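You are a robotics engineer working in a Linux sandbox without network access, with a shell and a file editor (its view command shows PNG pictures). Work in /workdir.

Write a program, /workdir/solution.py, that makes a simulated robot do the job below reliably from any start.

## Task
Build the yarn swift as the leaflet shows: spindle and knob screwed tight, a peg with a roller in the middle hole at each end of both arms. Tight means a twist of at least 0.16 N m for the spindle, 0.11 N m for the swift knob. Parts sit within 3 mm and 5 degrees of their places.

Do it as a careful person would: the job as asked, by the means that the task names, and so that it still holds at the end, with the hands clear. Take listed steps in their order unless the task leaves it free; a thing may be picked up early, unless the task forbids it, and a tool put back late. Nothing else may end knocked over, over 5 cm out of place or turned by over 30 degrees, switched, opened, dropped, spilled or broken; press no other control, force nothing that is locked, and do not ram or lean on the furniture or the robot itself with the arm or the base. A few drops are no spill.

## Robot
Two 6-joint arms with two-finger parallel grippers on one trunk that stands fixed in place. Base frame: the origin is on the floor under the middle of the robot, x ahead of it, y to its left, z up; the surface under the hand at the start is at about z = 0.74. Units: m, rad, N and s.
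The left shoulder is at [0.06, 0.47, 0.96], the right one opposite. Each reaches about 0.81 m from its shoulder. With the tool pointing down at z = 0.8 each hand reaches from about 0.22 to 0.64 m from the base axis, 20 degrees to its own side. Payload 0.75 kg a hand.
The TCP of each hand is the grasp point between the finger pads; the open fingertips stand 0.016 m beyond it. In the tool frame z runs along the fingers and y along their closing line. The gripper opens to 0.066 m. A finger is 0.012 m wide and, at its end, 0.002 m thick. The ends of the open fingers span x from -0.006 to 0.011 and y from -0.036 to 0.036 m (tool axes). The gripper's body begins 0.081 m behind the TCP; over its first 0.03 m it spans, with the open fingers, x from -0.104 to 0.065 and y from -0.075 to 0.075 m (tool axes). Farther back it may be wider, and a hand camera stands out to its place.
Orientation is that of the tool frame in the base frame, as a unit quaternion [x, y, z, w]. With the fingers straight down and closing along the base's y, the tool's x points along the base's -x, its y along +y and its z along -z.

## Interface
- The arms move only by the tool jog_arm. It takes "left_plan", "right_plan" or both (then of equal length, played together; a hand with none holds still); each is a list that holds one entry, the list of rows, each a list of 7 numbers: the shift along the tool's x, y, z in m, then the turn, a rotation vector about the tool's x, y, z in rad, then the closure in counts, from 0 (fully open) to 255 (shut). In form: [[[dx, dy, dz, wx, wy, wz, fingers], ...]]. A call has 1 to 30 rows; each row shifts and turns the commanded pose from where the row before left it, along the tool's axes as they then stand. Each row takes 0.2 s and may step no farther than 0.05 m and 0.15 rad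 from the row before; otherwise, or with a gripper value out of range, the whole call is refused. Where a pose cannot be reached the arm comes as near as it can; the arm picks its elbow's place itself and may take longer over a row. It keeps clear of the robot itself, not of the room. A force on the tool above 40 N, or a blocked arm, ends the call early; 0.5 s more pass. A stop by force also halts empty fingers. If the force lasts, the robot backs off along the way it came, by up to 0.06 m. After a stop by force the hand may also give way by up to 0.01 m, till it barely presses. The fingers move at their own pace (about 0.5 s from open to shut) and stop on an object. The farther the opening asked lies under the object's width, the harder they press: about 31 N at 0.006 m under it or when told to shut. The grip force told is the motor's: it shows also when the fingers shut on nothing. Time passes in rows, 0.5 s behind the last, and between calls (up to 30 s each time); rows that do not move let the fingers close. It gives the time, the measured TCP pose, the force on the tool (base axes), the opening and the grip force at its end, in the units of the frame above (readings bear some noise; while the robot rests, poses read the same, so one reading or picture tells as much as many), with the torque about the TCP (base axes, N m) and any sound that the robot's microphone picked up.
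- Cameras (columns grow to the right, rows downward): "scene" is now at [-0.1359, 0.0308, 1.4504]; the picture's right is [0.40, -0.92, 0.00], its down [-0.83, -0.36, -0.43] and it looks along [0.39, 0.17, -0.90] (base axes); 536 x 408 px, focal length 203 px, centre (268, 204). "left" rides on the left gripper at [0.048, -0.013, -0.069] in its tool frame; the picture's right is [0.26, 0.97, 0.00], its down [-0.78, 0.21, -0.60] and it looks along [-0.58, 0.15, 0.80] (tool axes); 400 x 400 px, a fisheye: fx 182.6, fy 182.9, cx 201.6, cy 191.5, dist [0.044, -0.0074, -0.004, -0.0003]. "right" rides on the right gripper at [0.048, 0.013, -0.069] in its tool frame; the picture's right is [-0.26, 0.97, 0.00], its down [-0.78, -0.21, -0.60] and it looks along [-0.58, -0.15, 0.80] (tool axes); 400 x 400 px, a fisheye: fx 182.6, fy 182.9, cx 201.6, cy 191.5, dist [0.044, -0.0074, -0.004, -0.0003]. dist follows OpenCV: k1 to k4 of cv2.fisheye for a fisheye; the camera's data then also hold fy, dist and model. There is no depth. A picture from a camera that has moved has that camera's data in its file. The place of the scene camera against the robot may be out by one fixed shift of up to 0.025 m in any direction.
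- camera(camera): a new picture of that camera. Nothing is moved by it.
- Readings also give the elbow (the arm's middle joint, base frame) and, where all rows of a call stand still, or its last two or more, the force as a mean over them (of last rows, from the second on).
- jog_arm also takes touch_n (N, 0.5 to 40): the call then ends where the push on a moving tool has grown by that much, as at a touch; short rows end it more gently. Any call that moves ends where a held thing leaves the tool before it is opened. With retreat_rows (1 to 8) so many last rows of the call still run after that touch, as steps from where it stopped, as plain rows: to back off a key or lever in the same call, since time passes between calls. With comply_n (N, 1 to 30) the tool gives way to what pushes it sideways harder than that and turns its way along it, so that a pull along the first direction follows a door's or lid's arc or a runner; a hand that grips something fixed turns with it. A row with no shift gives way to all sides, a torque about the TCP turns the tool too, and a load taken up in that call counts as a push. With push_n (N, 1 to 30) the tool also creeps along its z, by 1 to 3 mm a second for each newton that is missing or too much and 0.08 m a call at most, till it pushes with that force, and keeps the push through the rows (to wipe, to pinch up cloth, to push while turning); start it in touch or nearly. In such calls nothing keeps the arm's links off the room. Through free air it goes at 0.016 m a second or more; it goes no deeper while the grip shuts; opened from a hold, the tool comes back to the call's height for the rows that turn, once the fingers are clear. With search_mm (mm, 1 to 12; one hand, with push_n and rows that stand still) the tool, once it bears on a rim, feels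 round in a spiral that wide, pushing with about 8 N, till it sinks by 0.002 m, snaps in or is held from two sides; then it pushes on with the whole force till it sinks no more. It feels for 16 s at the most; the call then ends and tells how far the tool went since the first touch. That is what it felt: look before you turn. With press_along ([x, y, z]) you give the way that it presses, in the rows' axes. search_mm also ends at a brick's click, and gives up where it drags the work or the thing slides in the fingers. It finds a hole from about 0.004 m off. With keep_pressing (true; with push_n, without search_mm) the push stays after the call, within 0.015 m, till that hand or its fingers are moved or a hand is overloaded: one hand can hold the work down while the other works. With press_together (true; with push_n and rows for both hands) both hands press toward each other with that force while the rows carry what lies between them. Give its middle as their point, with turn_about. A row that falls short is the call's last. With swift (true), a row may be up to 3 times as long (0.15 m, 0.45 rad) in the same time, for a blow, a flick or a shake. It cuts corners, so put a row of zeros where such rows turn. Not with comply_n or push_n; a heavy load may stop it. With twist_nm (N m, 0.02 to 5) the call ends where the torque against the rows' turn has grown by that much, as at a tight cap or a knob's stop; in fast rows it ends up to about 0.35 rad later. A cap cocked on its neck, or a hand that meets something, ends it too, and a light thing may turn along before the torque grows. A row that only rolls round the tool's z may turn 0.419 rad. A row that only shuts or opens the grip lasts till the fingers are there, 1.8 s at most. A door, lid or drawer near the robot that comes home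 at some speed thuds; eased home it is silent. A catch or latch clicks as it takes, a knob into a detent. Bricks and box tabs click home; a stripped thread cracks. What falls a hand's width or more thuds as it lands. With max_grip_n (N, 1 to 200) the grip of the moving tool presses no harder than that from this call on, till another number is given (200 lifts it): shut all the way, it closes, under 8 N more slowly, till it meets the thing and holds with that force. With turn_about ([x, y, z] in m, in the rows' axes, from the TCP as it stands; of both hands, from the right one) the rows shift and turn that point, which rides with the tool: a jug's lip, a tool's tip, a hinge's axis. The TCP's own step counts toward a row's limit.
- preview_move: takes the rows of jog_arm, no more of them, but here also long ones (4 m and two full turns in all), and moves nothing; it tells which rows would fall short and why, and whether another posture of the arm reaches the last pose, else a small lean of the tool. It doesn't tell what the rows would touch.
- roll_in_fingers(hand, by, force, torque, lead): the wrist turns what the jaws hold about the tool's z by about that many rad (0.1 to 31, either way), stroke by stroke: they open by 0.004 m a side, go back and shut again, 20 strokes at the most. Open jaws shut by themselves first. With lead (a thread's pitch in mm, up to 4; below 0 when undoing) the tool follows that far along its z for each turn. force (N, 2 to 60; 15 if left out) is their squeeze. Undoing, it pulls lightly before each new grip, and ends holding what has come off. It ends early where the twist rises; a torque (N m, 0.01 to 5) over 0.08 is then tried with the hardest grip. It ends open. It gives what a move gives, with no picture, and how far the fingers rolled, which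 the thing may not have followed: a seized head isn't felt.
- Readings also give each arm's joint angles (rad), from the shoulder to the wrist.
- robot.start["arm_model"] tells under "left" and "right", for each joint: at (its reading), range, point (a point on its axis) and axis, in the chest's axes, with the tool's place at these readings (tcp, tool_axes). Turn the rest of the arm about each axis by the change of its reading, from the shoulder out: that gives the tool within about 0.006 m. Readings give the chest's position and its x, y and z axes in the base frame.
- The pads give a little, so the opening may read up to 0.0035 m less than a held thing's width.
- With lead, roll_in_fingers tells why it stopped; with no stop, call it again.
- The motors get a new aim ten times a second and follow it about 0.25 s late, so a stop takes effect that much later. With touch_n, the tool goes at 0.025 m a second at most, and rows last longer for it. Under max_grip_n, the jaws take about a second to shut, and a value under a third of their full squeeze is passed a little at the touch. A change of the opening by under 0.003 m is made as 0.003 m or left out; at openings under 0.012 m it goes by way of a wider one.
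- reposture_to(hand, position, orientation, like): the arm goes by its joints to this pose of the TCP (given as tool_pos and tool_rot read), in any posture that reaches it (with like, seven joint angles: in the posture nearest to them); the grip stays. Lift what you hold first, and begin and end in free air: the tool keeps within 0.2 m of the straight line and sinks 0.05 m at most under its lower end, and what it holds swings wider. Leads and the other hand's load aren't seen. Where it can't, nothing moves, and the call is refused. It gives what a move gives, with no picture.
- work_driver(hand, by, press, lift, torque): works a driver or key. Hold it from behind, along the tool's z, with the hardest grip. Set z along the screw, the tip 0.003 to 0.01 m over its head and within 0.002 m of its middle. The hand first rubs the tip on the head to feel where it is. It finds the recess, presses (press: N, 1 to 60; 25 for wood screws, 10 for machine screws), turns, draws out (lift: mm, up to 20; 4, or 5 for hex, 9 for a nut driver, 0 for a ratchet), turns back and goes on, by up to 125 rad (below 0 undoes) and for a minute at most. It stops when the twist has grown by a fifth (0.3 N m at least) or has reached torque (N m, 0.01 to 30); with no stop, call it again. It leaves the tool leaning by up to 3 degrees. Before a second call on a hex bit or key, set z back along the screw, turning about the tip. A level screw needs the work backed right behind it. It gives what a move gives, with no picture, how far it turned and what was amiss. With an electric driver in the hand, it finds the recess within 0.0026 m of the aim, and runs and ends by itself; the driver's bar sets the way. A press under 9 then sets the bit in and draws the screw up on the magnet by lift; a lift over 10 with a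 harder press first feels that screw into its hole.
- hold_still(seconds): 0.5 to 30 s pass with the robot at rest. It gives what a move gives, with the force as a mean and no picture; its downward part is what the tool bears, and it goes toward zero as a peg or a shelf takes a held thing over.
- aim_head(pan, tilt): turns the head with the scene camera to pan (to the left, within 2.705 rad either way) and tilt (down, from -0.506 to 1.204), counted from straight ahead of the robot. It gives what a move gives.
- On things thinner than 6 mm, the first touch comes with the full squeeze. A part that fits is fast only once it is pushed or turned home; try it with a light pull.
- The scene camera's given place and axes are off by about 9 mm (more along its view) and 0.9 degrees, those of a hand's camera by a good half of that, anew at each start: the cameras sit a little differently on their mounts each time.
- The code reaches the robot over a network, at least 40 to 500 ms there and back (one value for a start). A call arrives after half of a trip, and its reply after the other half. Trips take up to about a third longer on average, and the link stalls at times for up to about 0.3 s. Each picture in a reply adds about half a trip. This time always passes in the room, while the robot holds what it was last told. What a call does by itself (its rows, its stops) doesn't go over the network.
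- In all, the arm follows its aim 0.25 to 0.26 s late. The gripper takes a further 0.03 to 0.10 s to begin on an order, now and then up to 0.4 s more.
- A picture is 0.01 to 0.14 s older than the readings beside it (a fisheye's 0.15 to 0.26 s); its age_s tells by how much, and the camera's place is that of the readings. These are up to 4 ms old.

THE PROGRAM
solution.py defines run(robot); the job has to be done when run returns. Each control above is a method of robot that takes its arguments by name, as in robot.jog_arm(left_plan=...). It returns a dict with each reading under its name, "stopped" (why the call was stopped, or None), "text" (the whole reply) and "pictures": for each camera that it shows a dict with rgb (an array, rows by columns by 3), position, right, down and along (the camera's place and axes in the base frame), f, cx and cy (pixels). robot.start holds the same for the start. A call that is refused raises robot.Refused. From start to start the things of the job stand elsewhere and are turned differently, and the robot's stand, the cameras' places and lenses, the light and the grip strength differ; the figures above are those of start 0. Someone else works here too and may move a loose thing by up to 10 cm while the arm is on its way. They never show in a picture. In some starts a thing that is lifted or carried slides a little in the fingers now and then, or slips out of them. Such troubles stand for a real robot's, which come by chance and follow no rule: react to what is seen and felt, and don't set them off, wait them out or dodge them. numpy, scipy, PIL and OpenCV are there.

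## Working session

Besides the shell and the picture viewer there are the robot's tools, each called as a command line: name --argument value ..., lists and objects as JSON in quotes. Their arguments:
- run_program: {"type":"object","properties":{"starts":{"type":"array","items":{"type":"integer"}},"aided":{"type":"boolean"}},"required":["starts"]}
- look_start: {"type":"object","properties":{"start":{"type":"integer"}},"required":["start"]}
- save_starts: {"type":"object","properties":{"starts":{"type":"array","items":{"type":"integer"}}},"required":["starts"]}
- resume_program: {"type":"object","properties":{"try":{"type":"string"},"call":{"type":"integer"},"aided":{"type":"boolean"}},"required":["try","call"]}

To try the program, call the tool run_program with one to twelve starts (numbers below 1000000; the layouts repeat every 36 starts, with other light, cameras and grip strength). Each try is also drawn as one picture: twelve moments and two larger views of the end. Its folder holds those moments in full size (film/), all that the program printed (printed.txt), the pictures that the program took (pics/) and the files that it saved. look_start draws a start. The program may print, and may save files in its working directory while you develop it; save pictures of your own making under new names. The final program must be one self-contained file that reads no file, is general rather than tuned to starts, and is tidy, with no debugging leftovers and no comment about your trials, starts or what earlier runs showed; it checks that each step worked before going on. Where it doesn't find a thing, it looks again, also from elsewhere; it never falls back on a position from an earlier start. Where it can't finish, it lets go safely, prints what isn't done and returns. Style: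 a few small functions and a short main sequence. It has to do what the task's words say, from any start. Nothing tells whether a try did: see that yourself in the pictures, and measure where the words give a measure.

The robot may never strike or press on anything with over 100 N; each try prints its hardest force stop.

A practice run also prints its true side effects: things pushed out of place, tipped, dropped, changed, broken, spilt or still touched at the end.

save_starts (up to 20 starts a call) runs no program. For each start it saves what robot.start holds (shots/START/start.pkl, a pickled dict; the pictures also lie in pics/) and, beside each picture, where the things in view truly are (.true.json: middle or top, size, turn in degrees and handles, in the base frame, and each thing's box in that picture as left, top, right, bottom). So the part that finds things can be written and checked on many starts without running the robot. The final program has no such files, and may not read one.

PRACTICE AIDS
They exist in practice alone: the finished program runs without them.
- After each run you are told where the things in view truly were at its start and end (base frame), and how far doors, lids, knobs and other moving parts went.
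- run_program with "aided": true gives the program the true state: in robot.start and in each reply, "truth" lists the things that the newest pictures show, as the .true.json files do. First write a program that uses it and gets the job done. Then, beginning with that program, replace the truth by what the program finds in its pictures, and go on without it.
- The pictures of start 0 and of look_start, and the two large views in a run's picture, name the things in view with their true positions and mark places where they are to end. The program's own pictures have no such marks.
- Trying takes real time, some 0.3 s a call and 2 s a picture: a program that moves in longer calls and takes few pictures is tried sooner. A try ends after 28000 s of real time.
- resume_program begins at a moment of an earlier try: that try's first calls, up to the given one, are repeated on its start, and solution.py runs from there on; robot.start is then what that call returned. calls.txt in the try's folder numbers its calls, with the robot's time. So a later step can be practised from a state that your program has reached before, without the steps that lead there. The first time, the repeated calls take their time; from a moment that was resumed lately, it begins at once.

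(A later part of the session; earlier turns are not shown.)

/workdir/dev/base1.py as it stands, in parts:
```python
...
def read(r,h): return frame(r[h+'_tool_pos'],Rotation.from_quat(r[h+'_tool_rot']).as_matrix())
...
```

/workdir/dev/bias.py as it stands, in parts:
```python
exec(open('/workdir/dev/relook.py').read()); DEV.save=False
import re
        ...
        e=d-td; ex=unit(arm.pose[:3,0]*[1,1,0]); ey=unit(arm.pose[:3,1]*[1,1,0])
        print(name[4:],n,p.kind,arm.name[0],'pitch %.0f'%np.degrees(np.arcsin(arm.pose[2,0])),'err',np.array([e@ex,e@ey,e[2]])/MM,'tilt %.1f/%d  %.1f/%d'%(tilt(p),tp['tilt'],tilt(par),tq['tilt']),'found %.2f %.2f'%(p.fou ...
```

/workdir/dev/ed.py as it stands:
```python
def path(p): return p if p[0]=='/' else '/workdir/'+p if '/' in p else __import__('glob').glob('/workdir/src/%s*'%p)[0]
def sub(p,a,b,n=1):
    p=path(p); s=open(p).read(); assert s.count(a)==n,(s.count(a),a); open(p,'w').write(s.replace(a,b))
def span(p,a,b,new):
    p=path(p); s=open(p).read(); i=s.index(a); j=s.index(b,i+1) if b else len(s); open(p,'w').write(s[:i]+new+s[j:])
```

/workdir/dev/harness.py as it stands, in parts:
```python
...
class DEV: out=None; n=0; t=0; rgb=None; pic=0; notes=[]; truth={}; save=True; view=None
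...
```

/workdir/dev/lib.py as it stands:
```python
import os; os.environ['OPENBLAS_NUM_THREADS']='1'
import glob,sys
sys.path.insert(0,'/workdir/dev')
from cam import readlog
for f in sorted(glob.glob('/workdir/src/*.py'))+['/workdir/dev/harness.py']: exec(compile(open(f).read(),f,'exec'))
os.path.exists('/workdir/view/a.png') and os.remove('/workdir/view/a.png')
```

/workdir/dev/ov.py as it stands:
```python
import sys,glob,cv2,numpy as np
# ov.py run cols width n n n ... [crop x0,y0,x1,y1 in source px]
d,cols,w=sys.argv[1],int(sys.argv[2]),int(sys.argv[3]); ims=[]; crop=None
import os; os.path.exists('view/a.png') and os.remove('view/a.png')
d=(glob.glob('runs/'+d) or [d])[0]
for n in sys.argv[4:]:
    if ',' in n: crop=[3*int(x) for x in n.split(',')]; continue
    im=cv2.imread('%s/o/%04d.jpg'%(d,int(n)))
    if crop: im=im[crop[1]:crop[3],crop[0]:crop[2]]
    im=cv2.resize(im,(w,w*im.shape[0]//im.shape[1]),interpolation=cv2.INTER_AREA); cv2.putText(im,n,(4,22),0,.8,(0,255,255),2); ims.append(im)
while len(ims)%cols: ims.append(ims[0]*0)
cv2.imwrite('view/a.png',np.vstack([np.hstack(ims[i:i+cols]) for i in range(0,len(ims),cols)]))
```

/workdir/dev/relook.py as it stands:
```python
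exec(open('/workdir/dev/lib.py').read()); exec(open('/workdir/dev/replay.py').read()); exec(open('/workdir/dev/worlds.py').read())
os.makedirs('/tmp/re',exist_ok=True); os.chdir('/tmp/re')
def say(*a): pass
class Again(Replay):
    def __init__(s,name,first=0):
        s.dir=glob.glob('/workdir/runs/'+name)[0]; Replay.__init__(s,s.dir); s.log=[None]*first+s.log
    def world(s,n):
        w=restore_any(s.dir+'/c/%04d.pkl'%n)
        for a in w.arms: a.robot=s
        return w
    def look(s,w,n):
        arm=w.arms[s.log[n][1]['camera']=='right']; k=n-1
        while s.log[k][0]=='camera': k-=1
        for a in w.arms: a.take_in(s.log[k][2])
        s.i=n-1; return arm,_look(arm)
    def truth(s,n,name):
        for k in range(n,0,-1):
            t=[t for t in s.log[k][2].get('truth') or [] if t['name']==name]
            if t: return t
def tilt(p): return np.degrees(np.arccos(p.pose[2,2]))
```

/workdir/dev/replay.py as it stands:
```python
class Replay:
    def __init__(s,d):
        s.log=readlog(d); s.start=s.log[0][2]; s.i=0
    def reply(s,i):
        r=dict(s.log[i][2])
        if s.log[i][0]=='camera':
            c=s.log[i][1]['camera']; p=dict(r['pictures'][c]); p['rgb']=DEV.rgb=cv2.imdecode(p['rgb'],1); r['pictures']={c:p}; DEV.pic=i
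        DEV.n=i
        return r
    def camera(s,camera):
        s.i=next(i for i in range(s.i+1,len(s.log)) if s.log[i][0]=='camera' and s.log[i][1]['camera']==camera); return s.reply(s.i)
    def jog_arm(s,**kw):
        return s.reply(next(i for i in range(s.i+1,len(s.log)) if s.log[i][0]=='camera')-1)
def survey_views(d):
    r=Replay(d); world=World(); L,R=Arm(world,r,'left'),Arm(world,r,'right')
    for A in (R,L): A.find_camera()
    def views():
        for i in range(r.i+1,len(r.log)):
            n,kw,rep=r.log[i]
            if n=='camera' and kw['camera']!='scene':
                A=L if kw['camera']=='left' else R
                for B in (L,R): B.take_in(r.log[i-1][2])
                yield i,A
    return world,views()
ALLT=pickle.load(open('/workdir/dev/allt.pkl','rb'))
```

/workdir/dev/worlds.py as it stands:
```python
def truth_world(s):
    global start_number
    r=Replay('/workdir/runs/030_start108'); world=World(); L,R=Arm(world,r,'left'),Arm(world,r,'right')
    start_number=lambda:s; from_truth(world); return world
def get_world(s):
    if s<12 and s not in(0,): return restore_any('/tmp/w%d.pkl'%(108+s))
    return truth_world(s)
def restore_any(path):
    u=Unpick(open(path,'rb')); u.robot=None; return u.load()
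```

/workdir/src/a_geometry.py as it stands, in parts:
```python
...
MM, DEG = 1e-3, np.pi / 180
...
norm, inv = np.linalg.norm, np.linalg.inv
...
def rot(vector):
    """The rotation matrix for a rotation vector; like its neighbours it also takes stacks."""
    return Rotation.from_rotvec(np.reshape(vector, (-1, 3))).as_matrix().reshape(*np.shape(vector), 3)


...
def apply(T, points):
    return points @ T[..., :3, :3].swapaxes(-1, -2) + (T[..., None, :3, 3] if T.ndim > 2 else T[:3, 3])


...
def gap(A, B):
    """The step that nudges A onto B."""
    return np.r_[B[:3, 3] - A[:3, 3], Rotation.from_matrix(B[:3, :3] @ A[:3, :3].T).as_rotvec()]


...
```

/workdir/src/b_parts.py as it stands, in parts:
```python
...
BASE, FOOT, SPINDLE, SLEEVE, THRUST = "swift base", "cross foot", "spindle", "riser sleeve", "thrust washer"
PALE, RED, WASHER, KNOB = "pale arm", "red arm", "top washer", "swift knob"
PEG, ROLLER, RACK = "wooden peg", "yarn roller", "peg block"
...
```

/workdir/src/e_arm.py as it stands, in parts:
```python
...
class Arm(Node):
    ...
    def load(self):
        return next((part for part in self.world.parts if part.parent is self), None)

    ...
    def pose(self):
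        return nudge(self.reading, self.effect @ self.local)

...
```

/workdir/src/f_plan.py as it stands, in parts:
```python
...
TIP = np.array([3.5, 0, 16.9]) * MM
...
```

```bash
cd /workdir && python3 - <<'EOF'
import sys; sys.path.insert(0,'dev')
from ed import *
sub('dev/bias.py',"        print(name[4:]","""        g=max(int(l.split()[0][1:]) for l in L if 'GRIP' in l and int(l.split()[0][1:])<n); w0=r.world(g+1); l0=w0.arms[w.arms.index(arm)].load.local
        print(name[4:]""")
sub('dev/bias.py',"""'tilt %.1f/%d  %.1f/%d'%(tilt(p),tp['tilt'],tilt(par),tq['tilt']),'found %.2f %.2f'%(p.found,par.found))""","""'tilt %.1f blind %.1f true %d'%(tilt(p),np.degrees(np.arccos(abs((arm.pose@l0)[2,2]))),tp['tilt']),'drift',np.r_[(apply(p.local@inv(l0),TIP)-TIP)/MM,gap(l0,p.local)[3:]/DEG])""")
EOF
(python3 dev/bias.py 032_start0 032_start1 > /tmp/o1 2>&1 & python3 dev/bias.py 032_start7 032_start9 > /tmp/o2 2>&1; wait); cat /tmp/o1 /tmp/o2 | sort -k3,4 -s | sed 's/start//; s/  */ /g; s/\[ /[/g' | awk '{$3="";print}'
```

```text
0 110  foot l pitch 0 err [1.4 1.5 -1. ] tilt 0.2 blind 2.3 true 3 drift [0.9 0.7 -0.2 -2. -0.5 -0.1]
1 105  foot l pitch 11 err [0.8 0.9 0.1] tilt 0.6 blind 1.3 true 2 drift [2.4 -0.2 -0. 0.7 -0.5 -0.1]
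7 90  foot l pitch 0 err [-0.7 0.3 -0.3] tilt 0.1 blind 0.6 true 1 drift [-0.7 0.1 1.4 -0.7 -0. 0.2]
9 89  foot l pitch 10 err [2. 0.8 -1.9] tilt 0.1 blind 1.4 true 1 drift [2. -0.3 -0.2 1.3 -0.1 0.2]
9 106  foot l pitch 6 err [1.7 0. -0.9] tilt 0.3 blind 4.2 true 1 drift [2.6 -0.4 -1.7 2.3 3.7 0.5]
9 121  foot l pitch 3 err [1.4 0.1 -0.3] tilt 0.0 blind 7.9 true 2 drift [3.1 -0.5 -2.8 2.9 7.4 0.4]
9 165  foot l pitch 11 err [2.5 -1.1 -1.3] tilt 0.3 blind 1.6 true 1 drift [1.8 -0.4 0. 1.7 -0.5 0.7]
9 180  foot l pitch 7 err [2.5 -0.5 -1.6] tilt 0.4 blind 3.9 true 1 drift [2.4 -0.5 -1.3 2.4 3.1 0.4]
9 196  foot l pitch 3 err [-1.7 -0.4 0.3] tilt 0.3 blind 7.6 true 2 drift [0.6 -0.4 -2.8 1.6 7.2 0.1]
0 384  arm l pitch 1 err [0.4 -0.4 0.9] tilt 0.2 blind 1.7 true 2 drift [-1.2 0. -0.9 -1.5 -0.3 -0.3]
1 682  arm l pitch 1 err [-0.3 -0.2 0.4] tilt 0.3 blind 0.6 true 0 drift [-0.6 0. -0.5 -0. -0.8 -0.1]
7 382  arm l pitch -7 err [0. -0.2 0.4] tilt 0.4 blind 2.7 true 0 drift [1. -0. 2. -0.8 -2.9 0.2]
9 628  arm l pitch 2 err [1.2 -0.4 0.7] tilt 0.2 blind 0.9 true 0 drift [0.2 0. 0.1 0. -1.1 -0.3]
0 412  arm l pitch 10 err [1.5 -0.2 0.3] tilt 1.3 blind 1.5 true 2 drift [0.6 0.4 0.3 -1.7 -0.8 -0. ]
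1 717  arm l pitch 10 err [0.6 -0.6 2.5] tilt 0.1 blind 2.2 true 2 drift [1.2 -0.9 -1.7 2.2 -0.3 -0.1]
1 735  arm l pitch -1 err [-0.9 -0.5 1.1] tilt 0.3 blind 10.5 true 3 drift [0.8 -0.6 -2.1 2.3 9.9 0.3]
1 760  arm l pitch -18 err [0.3 -1. 1.1] tilt 0.3 blind 27.6 true 3 drift [1.7 -0.7 -4. 2.7 27.8 -0.1]
7 413  arm l pitch 9 err [1.3 -0.1 0.4] tilt 0.3 blind 0.8 true 1 drift [1.7 -0. -0.3 -0.7 0.5 0. ]
9 659  arm l pitch 10 err [2. -0.1 -0.4] tilt 0.7 blind 1.3 true 1 drift [0.8 -0.5 0.3 1.9 -0.8 -0.3]
0 317  sleeve l pitch 7 err [-0.9 1. -1.2] tilt 0.2 blind 3.5 true 3 drift [-1.1 0.4 1.3 0.3 3.6 0. ]
1 569  sleeve l pitch -3 err [-1.4 0.1 -0.8] tilt 0.7 blind 3.0 true 3 drift [-0.9 0.2 1.6 0.5 2.2 -0.1]
7 295  sleeve l pitch -17 err [-1. 0. -0.8] tilt 0.4 blind 2.0 true 2 drift [0.6 0.3 0.7 0.3 1.7 -0.1]
9 490  sleeve l pitch -11 err [-0.7 0.3 -1. ] tilt 0.4 blind 0.9 true 1 drift [-0.3 0.2 1.4 0.6 1.1 -0.1]
1 158  l pitch 44 err [1.1 0.3 1.9] tilt 0.1 blind 1.4 true 1 drift [0.1 0.4 1.5 -0.1 1.4 0. ]
7 121  l pitch -46 err [-0.6 0.3 2. ] tilt 0.3 blind 0.7 true 0 drift [-2.2 0.3 1.9 -0.1 0.5 0.1]
9 227  l pitch -46 err [1.1 -0.1 1.2] tilt 0.3 blind 0.9 true 1 drift [-1.6 0.3 1.6 -0. 0.9 0.1]
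0 145  r pitch -55 err [-1.6 0.5 1.7] tilt 0.6 blind 0.9 true 1 drift [-1.1 -0.7 1.7 0.6 -0.3 -1.4]
7 469  knob r pitch 35 err [0.5 -0.8 -1.3] tilt 0.6 blind 0.1 true 0 drift [0.2 -0.1 -0.4 0.2 0.6 0.3]
9 720  knob l pitch 1 err [0.1 0.9 -0.6] tilt 0.1 blind 1.6 true 1 drift [-1.5 0.5 0.4 1.5 -0.7 0.2]
0 354  washer l pitch 16 err [-1.2 0.2 1.3] tilt 0.2 blind 0.9 true 1 drift [0.5 0. -0.2 -0.5 -0.6 -0.3]
1 601  washer l pitch -28 err [-0.7 0.4 0.9] tilt 0.2 blind 0.3 true 1 drift [-0.4 0.3 0.4 0. 0.1 -0. ]
7 329  washer l pitch -15 err [0.5 0.7 0.1] tilt 0.1 blind 0.9 true 1 drift [-4.8 0.3 1. 0.4 0.7 -0.2]
9 548  washer l pitch 6 err [-0. 1.1 -1. ] tilt 0.3 blind 6.0 true 6 drift [-0.4 -0.1 1.1 -0.9 -6.3 -0. ]
0 440  washer l pitch 12 err [0.1 1.2 -0.7] tilt 0.9 blind 1.5 true 2 drift [-0.6 0.3 0.4 0.1 -2.4 0. ]
1 794  washer l pitch -2 err [-1. 0.5 0.6] tilt 0.2 blind 2.2 true 2 drift [-0.6 0.3 0.5 0.6 2.2 -0. ]
7 441  washer l pitch -0 err [-0.3 1. -1.4] tilt 0.1 blind 0.7 true 1 drift [-0.1 0.3 1.5 0.1 0.7 -0. ]
9 690  washer l pitch 1 err [0.2 0.8 -1.1] tilt 1.0 blind 0.9 true 1 drift [-0.1 0.3 1.1 0.2 -1.8 0.1]
0 730  peg r pitch -27 err [-2.4 0.5 -2. ] tilt 0.7 blind 1.1 true 1 drift [-1.5 -0.4 2.9 0.1 -0.9 -0.3]
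0 796  peg r pitch -20 err [-2.1 -0.9 -2.2] tilt 1.3 blind 1.1 true 1 drift [-1.2 -0.3 0.9 -0.1 -0. 0. ]
0 877  peg r pitch -20 err [-1. -1. 0.8] tilt 0.9 blind 0.9 true 1 drift [-0.3 -0.2 1. 0.1 -0.5 -0. ]
0 963  peg r pitch -14 err [1.2 0.3 -0.3] tilt 0.6 blind 1.2 true 2 drift [-0.4 -0. -1.2 0.1 -1.5 -0.1]
1 1159  peg r pitch -21 err [-2.8 -0.5 -0.2] tilt 1.1 blind 1.4 true 1 drift [-2.6 -0.1 0.7 -0. 1.1 -0. ]
1 1463  peg r pitch -10 err [-0. 0.6 3.1] tilt 1.1 blind 1.3 true 2 drift [-1.3 0.3 -1.8 0.2 -0. 0. ]
7 695  peg r pitch -19 err [-0.6 0.6 -1.9] tilt 0.8 blind 1.2 true 1 drift [-1.8 -0.1 2.2 -0.1 -0.4 0.2]
7 762  peg r pitch -11 err [-1.7 -2.2 0.1] tilt 0.4 blind 1.3 true 2 drift [-1.3 -0.1 0.8 -0.2 1. -0.3]
7 836  peg r pitch -12 err [-1.4 -1.1 -0.1] tilt 1.0 blind 1.8 true 2 drift [-0.6 -0.1 2. -0. 1.2 -0. ]
7 895  peg r pitch -10 err [-0.3 -0.8 2.6] tilt 0.9 blind 1.2 true 1 drift [-0.8 0.1 -1. -0.1 -0.9 -0.4]
9 998  peg r pitch -12 err [-3.2 -1. -2.4] tilt 1.0 blind 2.6 true 3 drift [-1.7 -0.8 2.9 -0.3 1.6 0.7]
9 1062  peg r pitch -10 err [0.4 1.7 0.2] tilt 2.1 blind 1.6 true 2 drift [1.6 0.5 -1. 0.5 -1.1 -0.1]
9 1171  peg r pitch -10 err [-1.9 -0.2 -3.1] tilt 2.3 blind 2.3 true 2 drift [-0.8 -0.6 3.7 -0.1 -0.5 -0.1]
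9 1234  peg l pitch 2 err [11.9 -1.7 -20.9] tilt 0.4 blind 11.7 true 20 drift [15. -0.4 8.8 -2.3 -11.3 -2.5]
0 1033  roller r pitch -9 err [1.7 2.5 3. ] tilt 3.1 blind 3.0 true 3 drift [0.2 0.1 -1.6 -0.1 -1.1 -0. ]
7 961  roller l pitch -1 err [0.5 0.4 1.2] tilt 3.5 blind 3.4 true 3 drift [0.8 -0.1 -0. 0. -0.4 0.2]
7 977  roller l pitch -2 err [-0.1 1.4 0.2] tilt 3.3 blind 3.0 true 3 drift [0.7 -0.1 -0. 0.1 -0.5 0.3]
7 991  roller l pitch -1 err [-0.1 0.6 0.4] tilt 3.3 blind 3.3 true 3 drift [0.8 -0.2 -0.1 0.1 -0.3 0.3]
```

```bash
cd /workdir && W=150 dev/l 32 0 740 762 | sed "s/'woo', //"; W=150 dev/l 32 0 812 841 | sed "s/'woo', //" | grep -v "LINE\|sink"; W=150 dev/l 32 9 1008 1026 | sed "s/'woo', //"; grep -A0 "NOT SEEN" runs/032_start7/log.txt | head -3; ls runs/032_start9/o | awk '$1+0>970&&$1+0<1027' | tr '\n' ' '; ls runs/032_start7/o | awk '$1+0>670&&$1+0<727' | tr '\n' ' '
```

```text
[744 1138] press 3 [2.8 0.9 -4.7] [0.7 -0.7 1.6] [0, 3, ([0.325, 0.038, 0.844], 1)]
[745 1140] press 5 [5.5 0.9 -10.7] [1.1 0.4 6.7] [0, 5, ([0.324, 0.037, 0.839], 2)]
[746 1141] press 7 [7.5 -0.5 -14.7] [1. 2.2 12.1] [0, 6, ([0.323, 0.037, 0.835], 3)]
[747 1142] press 9 [10.6 -1. -16.1] [-0.6 -1.5 13.9] [0, 7, ([0.322, 0.036, 0.834], 6)]
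[748 1143] press 11 [13.3 -0.6 -17.4] [-3. -5.1 17.4] [0, 7, ([0.321, 0.035, 0.833], 8)]
[749 1144] press 13 [12.1 -0.4 -17.7] [-0.5 -0.9 20. ] [0, 7, ([0.321, 0.036, 0.832], 7)]
[750 1146] press 15 [13. -0.5 -18.6] [-1.9 -3.2 21.4] [0, 7, ([0.32, 0.036, 0.832], 8)]
[751 1147] press 18 [13.7 -0.2 -19.6] [-3.4 -4.5 24.7] [0, 8, ([0.319, 0.036, 0.831], 9)]
[752 1148] press 21 [14.1 0. -20.5] [-2.7 -2.9 26.9] [0, 8, ([0.319, 0.037, 0.83], 10)]
[753 1149] press 24 [15. -0. -22.7] [-1. -1.1 34.5] [0, 9, ([0.318, 0.037, 0.828], 12)]
[754 1150] press 27 [15.7 -0.1 -24.2] [-3.2 -3.9 38.4] [0, 9, ([0.317, 0.038, 0.827], 14)]
[755 1152] press 27 [15.9 -0.5 -24.9] [-2.1 -2.4 39.8] [0, 9, ([0.316, 0.038, 0.827], 14)]
[762 1160] PRESSED [0. -0.1 -0.8 0.1 0.1 -0. ] [0, 0, ([0.32, 0.044, 0.851], 0)]
[812 1242] press 7 [10.8 0. -15.1] [2.4 3. 11. ] [0, 6, ([0.316, 0.039, 0.834], 11)]
[813 1244] press 9 [12.7 -0.7 -16.2] [2.4 2.6 14.3] [0, 6, ([0.315, 0.039, 0.833], 12)]
[814 1245] press 11 [13.6 -0.9 -17. ] [-0.6 0.2 16. ] [0, 7, ([0.314, 0.039, 0.833], 13)]
[815 1246] press 13 [13.7 -1. -18.4] [-1.3 -2.3 18.1] [0, 7, ([0.314, 0.04, 0.832], 13)]
[816 1247] press 15 [13.4 -1.1 -18.7] [-0.7 -1. 20. ] [0, 7, ([0.314, 0.04, 0.831], 13)]
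[817 1248] press 18 [13.7 -1.3 -20.1] [-3. -4. 22.5] [0, 7, ([0.313, 0.04, 0.83], 14)]
[818 1250] press 21 [13.7 -1.1 -21. ] [-0.8 -1. 28.1] [0, 8, ([0.313, 0.041, 0.829], 15)]
[819 1251] press 24 [14.2 -1.5 -22.1] [-0.7 0. 29.3] [0, 8, ([0.312, 0.041, 0.828], 16)]
[820 1252] press 27 [15. -1.3 -24.4] [-1.2 -0.9 35. ] [0, 8, ([0.311, 0.041, 0.827], 17)]
[821 1253] CALL jog_arm {} stopped in row 3 (right hand): the force on the tool passed its limit at 41 N (the readings are from after the stop); the c
[821 1253] TROUBLE stopped in row 3 (right hand): the force on the tool passed its limit at 41 N (the readings are from after the stop); the commanded
[822 1254] CALL jog_arm {} None stops so far: 1, the hardest at 41 N
[823 1256] CALL jog_arm {} None stops so far: 1, the hardest at 41 N
[824 1256] CHECKPOINT done wooden peg
[825 1258] CALL jog_arm {} None stops so far: 1, the hardest at 41 N
[826 1259] CALL jog_arm {} None stops so far: 1, the hardest at 41 N
[827 1261] CALL jog_arm {} None stops so far: 1, the hardest at 41 N
[828 1264] CALL jog_arm {} None stops so far: 1, the hardest at 41 N
[830 1266] CALL jog_arm {} None stops so far: 1, the hardest at 41 N
[831 1268] CALL jog_arm {} None stops so far: 1, the hardest at 41 N
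[832 1269] CALL jog_arm {} None stops so far: 1, the hardest at 41 N
[832 1269] press 3 [6.4 1.9 -17. ] [3. 6.2 -1.7] [0, 0, ([0.312, 0.051, 0.851], 2)]
[833 1270] CALL jog_arm {} None stops so far: 1, the hardest at 41 N
[833 1270] press 5 [20.8 1.7 -40.7] [1.7 2.3 0.1] [0, 0, ([0.312, 0.051, 0.851], 2)]
[834 1271] CALL jog_arm {} None stops so far: 1, the hardest at 41 N
[834 1271] press 7 [37.7 2. -67.8] [2.1 5.3 -1.5] [0, 0, ([0.312, 0.051, 0.851], 2)]
[835 1277] CALL jog_arm {} None stops so far: 1, the hardest at 41 N
[836 1279] CALL jog_arm {} None stops so far: 1, the hardest at 41 N
[838 1281] CALL jog_arm {} None stops so far: 1, the hardest at 41 N
[840 1283] CALL jog_arm {} None stops so far: 1, the hardest at 41 N
[841 1283] PRESSED [0. 0.1 -0.5 1. 0.6 -0. ] [0, 0, ([0.312, 0.051, 0.851], 2)]
[1013 1731] press 3 [4.2 0.1 -9. ] [-0.6 0.7 0.6] [0, 1, ([0.334, 0.02, 0.86], 13)]
[1014 1732] press 5 [12.5 -0.4 -30. ] [2.9 4.9 0.6] [0, 3, ([0.331, 0.015, 0.851], 23)]
[1015 1734] press 7 [28.5 0.1 -56.6] [2.5 5.6 -1.2] [0, 3, ([0.317, 0.006, 0.843], 48)]
[1016 1735] press 9 [45.6 -1. -82.1] [0.9 3.2 0.6] [0, 4]
[1026 1750] PRESSED [2.4 0.3 -18.6 8.5 -1.3 -0.1] [0, 0]
[683 1274] NOT SEEN wooden peg 36.756 0.295
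--
[684 1274] NOT SEEN wooden peg 36.952 0.264
0973.jpg 0976.jpg 0982.jpg 0983.jpg 0984.jpg 0988.jpg 0990.jpg 0992.jpg 0994.jpg 0996.jpg 0998.jpg 1005.jpg 1010.jpg 1020.jpg 1022.jpg 1023.jpg 1025.jpg 1026.jpg 0674.jpg 0677.jpg 0683.jpg 0684.jpg 0685.jpg 0689.jpg 0691.jpg 0693.jpg 0695.jpg 0701.jpg 0706.jpg 0723.jpg 0725.jpg 
```

```bash
cd /workdir && sed -i 's/wobble\\|reposture_to/wobble\\|None stops so far\\|reposture_to/' dev/l && for s in 0 7 9; do echo == $s; W=110 dev/l 32 $s 670 1140 | sed "s/'woo', //" | grep "PLACED wooden\|press [379] \|press 1[38]\|PRESSED" | head -26; done; W=150 dev/l 32 0 728 738;  python3 dev/ov.py 032_start9 3 520 100,20,340,280 976 982 998 1005 1010 1020
```

```text
== 0
[736 1126] PLACED wooden peg [0.3 -1.7 -7.4 0.2 -1.9 -0.1]
[744 1138] press 3 [2.8 0.9 -4.7] [0.7 -0.7 1.6] [0, 3, ([0.325, 0.038, 0.844], 1)]
[746 1141] press 7 [7.5 -0.5 -14.7] [1. 2.2 12.1] [0, 6, ([0.323, 0.037, 0.835], 3)]
[747 1142] press 9 [10.6 -1. -16.1] [-0.6 -1.5 13.9] [0, 7, ([0.322, 0.036, 0.834], 6)]
[749 1144] press 13 [12.1 -0.4 -17.7] [-0.5 -0.9 20. ] [0, 7, ([0.321, 0.036, 0.832], 7)]
[751 1147] press 18 [13.7 -0.2 -19.6] [-3.4 -4.5 24.7] [0, 8, ([0.319, 0.036, 0.831], 9)]
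[762 1160] PRESSED [0. -0.1 -0.8 0.1 0.1 -0. ] [0, 0, ([0.32, 0.044, 0.851], 0)]
[802 1226] PLACED wooden peg [0.7 -0.8 -3. -3. 5.7 0. ]
[810 1240] press 3 [2.1 0.5 -2.4] [2.3 3.6 5.3] [0, 2, ([0.319, 0.041, 0.846], 3)]
[812 1242] press 7 [10.8 0. -15.1] [2.4 3. 11. ] [0, 6, ([0.316, 0.039, 0.834], 11)]
[813 1244] press 9 [12.7 -0.7 -16.2] [2.4 2.6 14.3] [0, 6, ([0.315, 0.039, 0.833], 12)]
[815 1246] press 13 [13.7 -1. -18.4] [-1.3 -2.3 18.1] [0, 7, ([0.314, 0.04, 0.832], 13)]
[817 1248] press 18 [13.7 -1.3 -20.1] [-3. -4. 22.5] [0, 7, ([0.313, 0.04, 0.83], 14)]
[832 1269] press 3 [6.4 1.9 -17. ] [3. 6.2 -1.7] [0, 0, ([0.312, 0.051, 0.851], 2)]
[834 1271] press 7 [37.7 2. -67.8] [2.1 5.3 -1.5] [0, 0, ([0.312, 0.051, 0.851], 2)]
[841 1283] PRESSED [0. 0.1 -0.5 1. 0.6 -0. ] [0, 0, ([0.312, 0.051, 0.851], 2)]
[884 1352] PLACED wooden peg [-2.2 -2.1 -6.4 -2.8 4.2 0.3]
[892 1364] press 3 [2.1 0.3 -15.5] [1.6 2.4 0.3] [0, 0, ([0.318, 0.032, 0.861], 17)]
[894 1367] press 7 [33.8 0.5 -67. ] [2.4 4.2 0.1] [0, 3, ([0.3, 0.007, 0.819], 93)]
[895 1368] press 9 [42.1 1.5 -77.6] [3.1 4.8 8.9] [0, 6, ([0.299, 0.007, 0.809], 100)]
[914 1404] press 3 [0.5 -0.9 -27.9] [-0.2 2.3 0.3] [0, 0, ([0.298, 0.01, 0.829], 90)]
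[916 1406] press 7 [6.7 -3.8 -44.3] [-0.1 -1.6 1.3] [0, 0, ([0.298, 0.01, 0.829], 90)]
[917 1408] press 9 [11.7 -4.9 -58.2] [-2.2 3.6 1.6] [0, 0, ([0.298, 0.01, 0.829], 90)]
[919 1410] press 13 [20.8 1.8 -78.9] [-1.1 5.4 12.7] [1, 7, ([0.301, 0.004, 0.807], 97)]
[928 1423] PRESSED [7.2 -7.7 -31.2 -9.6 -6.9 -0.3] [0, 0, ([0.302, 0.006, 0.829], 90)]
[969 1484] PLACED wooden peg [0.4 -0.5 -3.4 -2.4 1.5 -0.1]
== 7
[701 1301] PLACED wooden peg [-1. -2.8 -7.4 -2.4 1.4 -0.2]
[709 1317] press 3 [-1.7 0.9 -0. ] [2.3 3.1 6.9] [0, 5, ([0.32, 0.014, 0.85], 1)]
[711 1320] press 7 [1.3 0.7 -6.2] [0.1 3.2 10.8] [0, 6, ([0.318, 0.013, 0.843], 4)]
[712 1322] press 9 [3.7 1.2 -9.1] [0.4 0.5 12.1] [0, 7, ([0.317, 0.013, 0.841], 7)]
[714 1325] press 13 [5.2 -1. -11.1] [-0.2 0.6 17.8] [0, 7, ([0.315, 0.014, 0.839], 8)]
[716 1328] press 18 [7.2 -2.7 -13.9] [-0.9 0. 22.4] [0, 8, ([0.313, 0.014, 0.836], 9)]
[727 1344] PRESSED [0. -0. -0.9 3. 1.1 -0. ] [0, 0, ([0.318, 0.016, 0.85], 3)]
[768 1423] PLACED wooden peg [-1.7 -1.7 -4.4 -2.4 3.7 0.1]
[776 1438] press 3 [0.8 1.4 -0.4] [0.3 2.5 5.5] [0, 3, ([0.318, 0.014, 0.85], 4)]
[778 1442] press 7 [7. -1.1 -9. ] [0.6 2.1 10.9] [0, 6, ([0.315, 0.012, 0.841], 9)]
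[779 1443] press 9 [8.8 -0.7 -12.9] [1. 2.5 13.9] [0, 6, ([0.315, 0.011, 0.838], 11)]
[781 1446] press 13 [11. -1. -15.2] [0.5 0.8 17.5] [0, 7, ([0.313, 0.011, 0.835], 12)]
[783 1449] press 18 [11. -0.5 -17.3] [-1. -3.5 22.7] [0, 7, ([0.312, 0.013, 0.833], 12)]
[794 1465] PRESSED [0.1 -0. -1.2 4.4 1.3 0. ] [0, 1, ([0.315, 0.017, 0.849], 5)]
[843 1558] PLACED wooden peg [-1.4 -3.2 -5.2 -5.5 3. 0.1]
[851 1574] press 3 [5.9 1.4 -17.6] [2. 4.1 -0.8] [0, 0, ([0.313, 0.006, 0.862], 18)]
[853 1577] press 7 [35.9 0.9 -65.6] [0.8 1. -0.4] [0, 0, ([0.287, -0.014, 0.829], 90)]
[862 1591] PRESSED [-1.3 -0.6 -21. 11.2 -4.7 0.3] [0, 0, ([0.287, -0.014, 0.829], 90)]
[902 1668] PLACED wooden peg [-0.5 -1.9 -5.1 -6.7 6.1 -0.3]
[910 1685] press 3 [-1.2 1.2 -0.2] [2.6 3.7 6.3] [0, 3, ([0.318, 0.015, 0.85], 2)]
[912 1688] press 7 [8. -1.1 -11.2] [1.3 1.7 10.7] [0, 6, ([0.316, 0.012, 0.839], 10)]
[913 1689] press 9 [9.8 -1.3 -12.9] [0.4 1.1 13.4] [0, 6, ([0.315, 0.012, 0.838], 11)]
[915 1692] press 13 [10.5 -1.7 -14.9] [-1.4 0. 16.6] [0, 7, ([0.315, 0.011, 0.836], 12)]
[917 1695] press 18 [10.6 -1.7 -16.8] [-0.6 -0.3 23.6] [0, 7, ([0.315, 0.011, 0.834], 12)]
[928 1712] PRESSED [0.1 -0. -0.7 1.1 -2.6 0.1] [0, 0, ([0.319, 0.015, 0.851], 4)]
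== 9
[1005 1716] PLACED wooden peg [-0.4 -2.3 -5.6 -4.4 1.4 -0.2]
[1013 1731] press 3 [4.2 0.1 -9. ] [-0.6 0.7 0.6] [0, 1, ([0.334, 0.02, 0.86], 13)]
[1015 1734] press 7 [28.5 0.1 -56.6] [2.5 5.6 -1.2] [0, 3, ([0.317, 0.006, 0.843], 48)]
[1016 1735] press 9 [45.6 -1. -82.1] [0.9 3.2 0.6] [0, 4]
[1026 1750] PRESSED [2.4 0.3 -18.6 8.5 -1.3 -0.1] [0, 0]
[1069 1826] PLACED wooden peg [-0.4 -1. -7.7 -0.2 -0.6 0.1]
[1077 1840] press 3 [3.1 0.2 -6.5] [-0.4 -0.8 1.8] [0, 0, ([0.337, 0.028, 0.844], 2)]
[1079 1843] press 7 [9. 0.7 -15.3] [1. 2. 12.4] [0, 5, ([0.336, 0.026, 0.836], 6)]
[1080 1845] press 9 [11.3 2.2 -16.9] [-0.7 -0.8 14.1] [0, 6, ([0.336, 0.025, 0.834], 8)]
[1082 1847] press 13 [12.5 1.6 -18.3] [-1.1 -3.3 18.5] [0, 6, ([0.335, 0.025, 0.833], 10)]
[1084 1850] press 18 [12.6 1.8 -19.9] [-1.8 -6.8 23.2] [0, 7, ([0.335, 0.025, 0.832], 10)]
[1098 1872] press 3 [3.3 1.3 -8.9] [-1. -0.8 2.8] [0, 1, ([0.333, 0.03, 0.842], 4)]
[1100 1875] press 7 [8.7 -0.2 -16.5] [-1.6 -2.2 12.2] [0, 6, ([0.331, 0.028, 0.835], 8)]
[1101 1877] press 9 [10.9 1.5 -18.1] [-0.4 -2.2 14.8] [0, 6, ([0.331, 0.027, 0.834], 10)]
[1103 1879] press 13 [11.6 -0.1 -20. ] [0.3 0.8 21.6] [0, 7, ([0.33, 0.027, 0.832], 10)]
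[1105 1882] press 18 [13.7 0.1 -21.5] [-3. -4.7 23.1] [0, 7, ([0.33, 0.026, 0.831], 12)]
[1119 1904] press 3 [3.4 0.8 -6.9] [-0.2 1.2 2. ] [0, 0, ([0.328, 0.032, 0.843], 4)]
[1121 1906] press 7 [8.3 0.5 -15.7] [0.9 1.4 12.5] [0, 6, ([0.327, 0.031, 0.835], 7)]
[1122 1908] press 9 [9.6 0.1 -16.9] [0.5 0.4 13.7] [0, 6, ([0.326, 0.03, 0.834], 8)]
[1124 1911] press 13 [12.6 0.5 -18.7] [-2.8 -3. 18.9] [0, 7, ([0.325, 0.029, 0.833], 11)]
[1126 1914] press 18 [13.1 -0.5 -20.2] [-0.3 -0.6 25.2] [0, 7, ([0.324, 0.029, 0.831], 11)]
[1137 1929] PRESSED [0. 0.1 -1. -0.3 0.3 0. ] [0, 1, ([0.326, 0.035, 0.848], 1)]
[728 1116] LINE UP [0.7 -1.5 6.3 -0.7 0.1 -0.1]
[730 1119] LINE UP [0.7 -0.5 10.1 0.2 -0.1 0. ]
[731 1121] sink 0 0.186 [0.8 0.4 0.2 -0. -0. 0.1] [0. -0.2 1.4]
[736 1126] PLACED wooden peg [0.3 -1.7 -7.4 0.2 -1.9 -0.1]
[736 1126] CHECKPOINT done wooden peg
```

View /workdir/view/a.png

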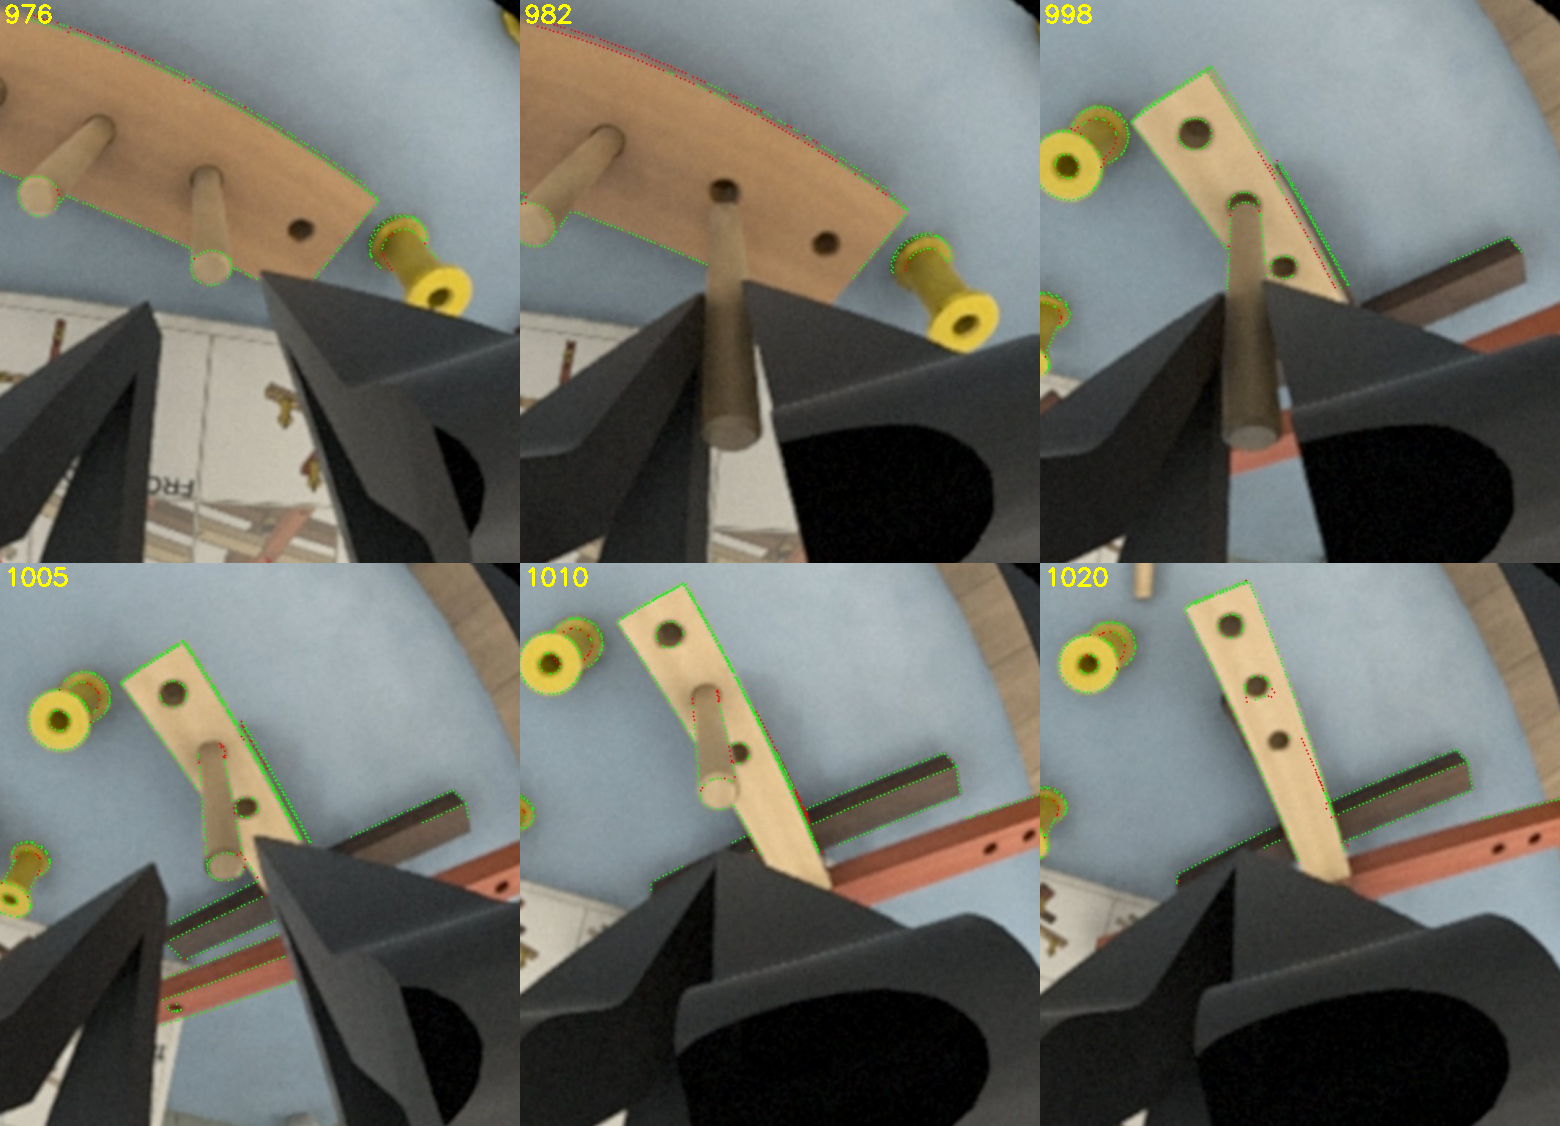

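```bash
cd /workdir && cat > /tmp/a.py <<'EOF'
exec(open('/workdir/dev/relook.py').read()); DEV.save=False
for name in ('032_start0','032_start7','032_start9','032_start1'):
    r=Again(name); L=open(r.dir+'/log.txt').read().split('\n')
    for n in [int(l.split()[0][1:]) for l in L if 'PLACED wooden' in l][:4]:
        out=[]
        for k in (n-5,n-4,n-3,n,n+6,n+7,n+8):
            T=r.log[k][2]['truth']; b=[t for t in T if t['name']==BASE][0]; pale=[t for t in T if t['name']==PALE][0]; red=[t for t in T if t['name']==RED][0]
            h=r.log[n-4][2]['right_tool_pos']
            ds=[rot(Z*(pale['yaw']+90*i)*DEG)[:,0] for i in range(4)]; d=min(ds,key=lambda d:norm(b['centre']+.15*d-h))
            p=min([t for t in T if t['name']==PEG],key=lambda t:norm(t['centre']-(b['centre']+.15*d+.1*Z)))
            v=np.subtract(p['centre'],b['centre'])/MM; f=r.log[k][2].get('right_contact_force',[0,0,0])[2]
            out.append('%3.0f %2.0f %3.0f t%d/%d/%d f%.0f'%(v@d-150,v@np.cross(Z,d),v[2]-100.5,p['tilt'],pale['tilt'],red['tilt'],f))
        print(name[9:],n,' | '.join(out))
EOF
python3 /tmp/a.py; W=110 dev/l 32 7 709 722 | sed "s/'woo', //"
```

```text
0 736   1  1  12 t1/1/1 f1 |   2 -1   6 t0/3/3 f2 |   2 -1   5 t0/4/4 f2 |  -1  1   0 t0/0/0 f0 |   0  1   0 t0/0/0 f1 |   0  1  -2 t0/0/0 f2 |  -0 -0  -7 t1/3/2 f2
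0 802   1  4  11 t1/0/1 f2 |   2  2   5 t2/1/3 f3 |   2  2   5 t2/1/4 f2 |  -0  1  13 t2/0/0 f0 |  -0  1  12 t2/0/0 f2 |  -0  1   4 t2/1/4 f1 |   3  1  -5 t3/2/5 f5
0 884   0  0  11 t1/1/1 f1 |   2 -1   3 t2/4/3 f2 |   2  2   3 t2/4/3 f3 |  -2  2  12 t2/0/0 f0 |   1  3  10 t2/1/1 f-0 |   1  3  12 t3/0/0 f1 |  11  3  10 t17/0/0 f0
0 969  -1  4   9 t2/0/2 f1 |   0  1   6 t1/0/3 f2 |   0  1   5 t1/0/3 f2 |  -2  1  13 t4/0/0 f0 |  -2  1  12 t4/0/0 f2 |  -2 -0   5 t4/0/3 f3 |   3  1  -3 t4/3/5 f5
7 701   1 -1  12 t1/1/1 f1 |   2 -0   6 t1/3/3 f1 |   2 -0   4 t2/4/4 f2 |  -1 -1  12 t1/0/0 f0 |   1 -0   4 t2/4/3 f1 |  -0  0   2 t1/4/4 f3 |   1 -0  -1 t1/5/5 f7
7 768   2  3  11 t2/0/1 f2 |   3  1   5 t3/1/4 f2 |   3  1   5 t3/2/4 f0 |  -1 -1  12 t1/0/0 f0 |   1 -1  11 t2/0/1 f1 |   1 -0   4 t2/1/3 f2 |   2 -0  -1 t4/3/5 f6
7 843   1  2   9 t2/1/1 f1 |   2  1   4 t3/4/3 f2 |   3  2   4 t4/4/3 f0 |   0  1  13 t0/0/0 f0 |   0  1  13 t1/0/0 f2 |   4  2  13 t6/0/0 f1 |  11  4  11 t18/0/0 f-1
7 902  -0  1   8 t2/0/2 f2 |   0 -0   3 t2/2/4 f4 |   0 -0   2 t2/2/4 f4 |  -3 -0  12 t5/0/0 f0 |  -2  0  10 t4/0/1 f1 |  -3  1   6 t5/0/3 f2 |   1  0  -1 t2/3/5 f6
9 1005   3 -1  10 t3/1/1 f1 |   4 -2   6 t5/3/3 f3 |   4 -2   5 t5/3/3 f1 |   1 -2  13 t3/0/0 f0 |   2 -3  12 t4/0/0 f1 |   3 -2  11 t5/1/0 f2 |   9 -2   9 t13/1/1 f1
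9 1069  -0  0   9 t2/0/2 f2 |  -0 -2   5 t2/1/4 f4 |  -0  0   4 t1/0/0 f-0 |  -0  0   0 t1/0/0 f0 |  -0  0   0 t0/0/0 f1 |  -0  0  -2 t0/0/1 f1 |   1  1  -7 t2/0/3 f2
9 1177   3 -3  12 t2/1/1 f1 |   2 -3   7 t2/3/3 f2 |   2 -3   7 t2/3/3 f1 |  -1 -3  13 t3/0/0 f0 |   1 -2   9 t3/2/1 f2 |   1 -1   5 t2/3/3 f4 |   2 -6   1 t7/5/4 f5
9 1240  -8 11  32 t19/0/0 f1 | -10  9  24 t19/0/0 f0 | -12  7  22 t19/0/0 f0 |  64 -103 -106 t90/0/0 f0 |  64 -103 -106 t90/0/0 f1 |  64 -103 -106 t90/0/0 f0 |  64 -103 -106 t90/0/0 f0
1 1165   1  1  10 t1/1/1 f2 |   3  2   4 t3/3/3 f3 |   3  1   3 t4/4/3 f2 |  -0  1  13 t0/0/0 f0 |   1  2   9 t1/2/1 f2 |   0  2   3 t1/4/4 f4 |   3 -0   1 t3/4/4 f4
1 1470  -1 -1   8 t2/0/2 f2 |  -0  1   4 t2/1/3 f2 |   1  1   4 t2/1/4 f1 |  -3  2  12 t4/0/0 f0 |  -3  2  11 t3/0/1 f1 |  -1  2   7 t2/0/2 f1 |   7  1   5 t11/0/3 f0
[709 1317] press 3 [-1.7 0.9 -0. ] [2.3 3.1 6.9] [0, 5, ([0.32, 0.014, 0.85], 1)]
[710 1319] press 5 [0.3 0.1 -2.8] [1.1 2.9 7.6] [0, 6, ([0.319, 0.014, 0.847], 3)]
[711 1320] press 7 [1.3 0.7 -6.2] [0.1 3.2 10.8] [0, 6, ([0.318, 0.013, 0.843], 4)]
[712 1322] press 9 [3.7 1.2 -9.1] [0.4 0.5 12.1] [0, 7, ([0.317, 0.013, 0.841], 7)]
[713 1323] press 11 [4.9 -0.4 -9.9] [0.9 2. 16.3] [0, 7, ([0.315, 0.014, 0.84], 8)]
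[714 1325] press 13 [5.2 -1. -11.1] [-0.2 0.6 17.8] [0, 7, ([0.315, 0.014, 0.839], 8)]
[715 1326] press 15 [7.4 -1.9 -12.3] [-2.4 -4. 20.3] [0, 8, ([0.313, 0.013, 0.837], 9)]
[716 1328] press 18 [7.2 -2.7 -13.9] [-0.9 0. 22.4] [0, 8, ([0.313, 0.014, 0.836], 9)]
[717 1329] press 21 [8.9 -3.7 -16.6] [-2.4 -0.3 24.6] [0, 8, ([0.313, 0.013, 0.833], 10)]
[718 1331] press 24 [10.4 -3.5 -19.1] [-0.8 0.1 27.4] [0, 8, ([0.313, 0.013, 0.831], 11)]
[719 1332] press 27 [11.6 -3.7 -22.1] [-2.7 -1.6 34.6] [0, 9, ([0.312, 0.012, 0.828], 12)]
[720 1334] press 27 [11.2 -3.8 -22.3] [-1.5 3.2 37.8] [0, 9, ([0.313, 0.013, 0.828], 12)]
```

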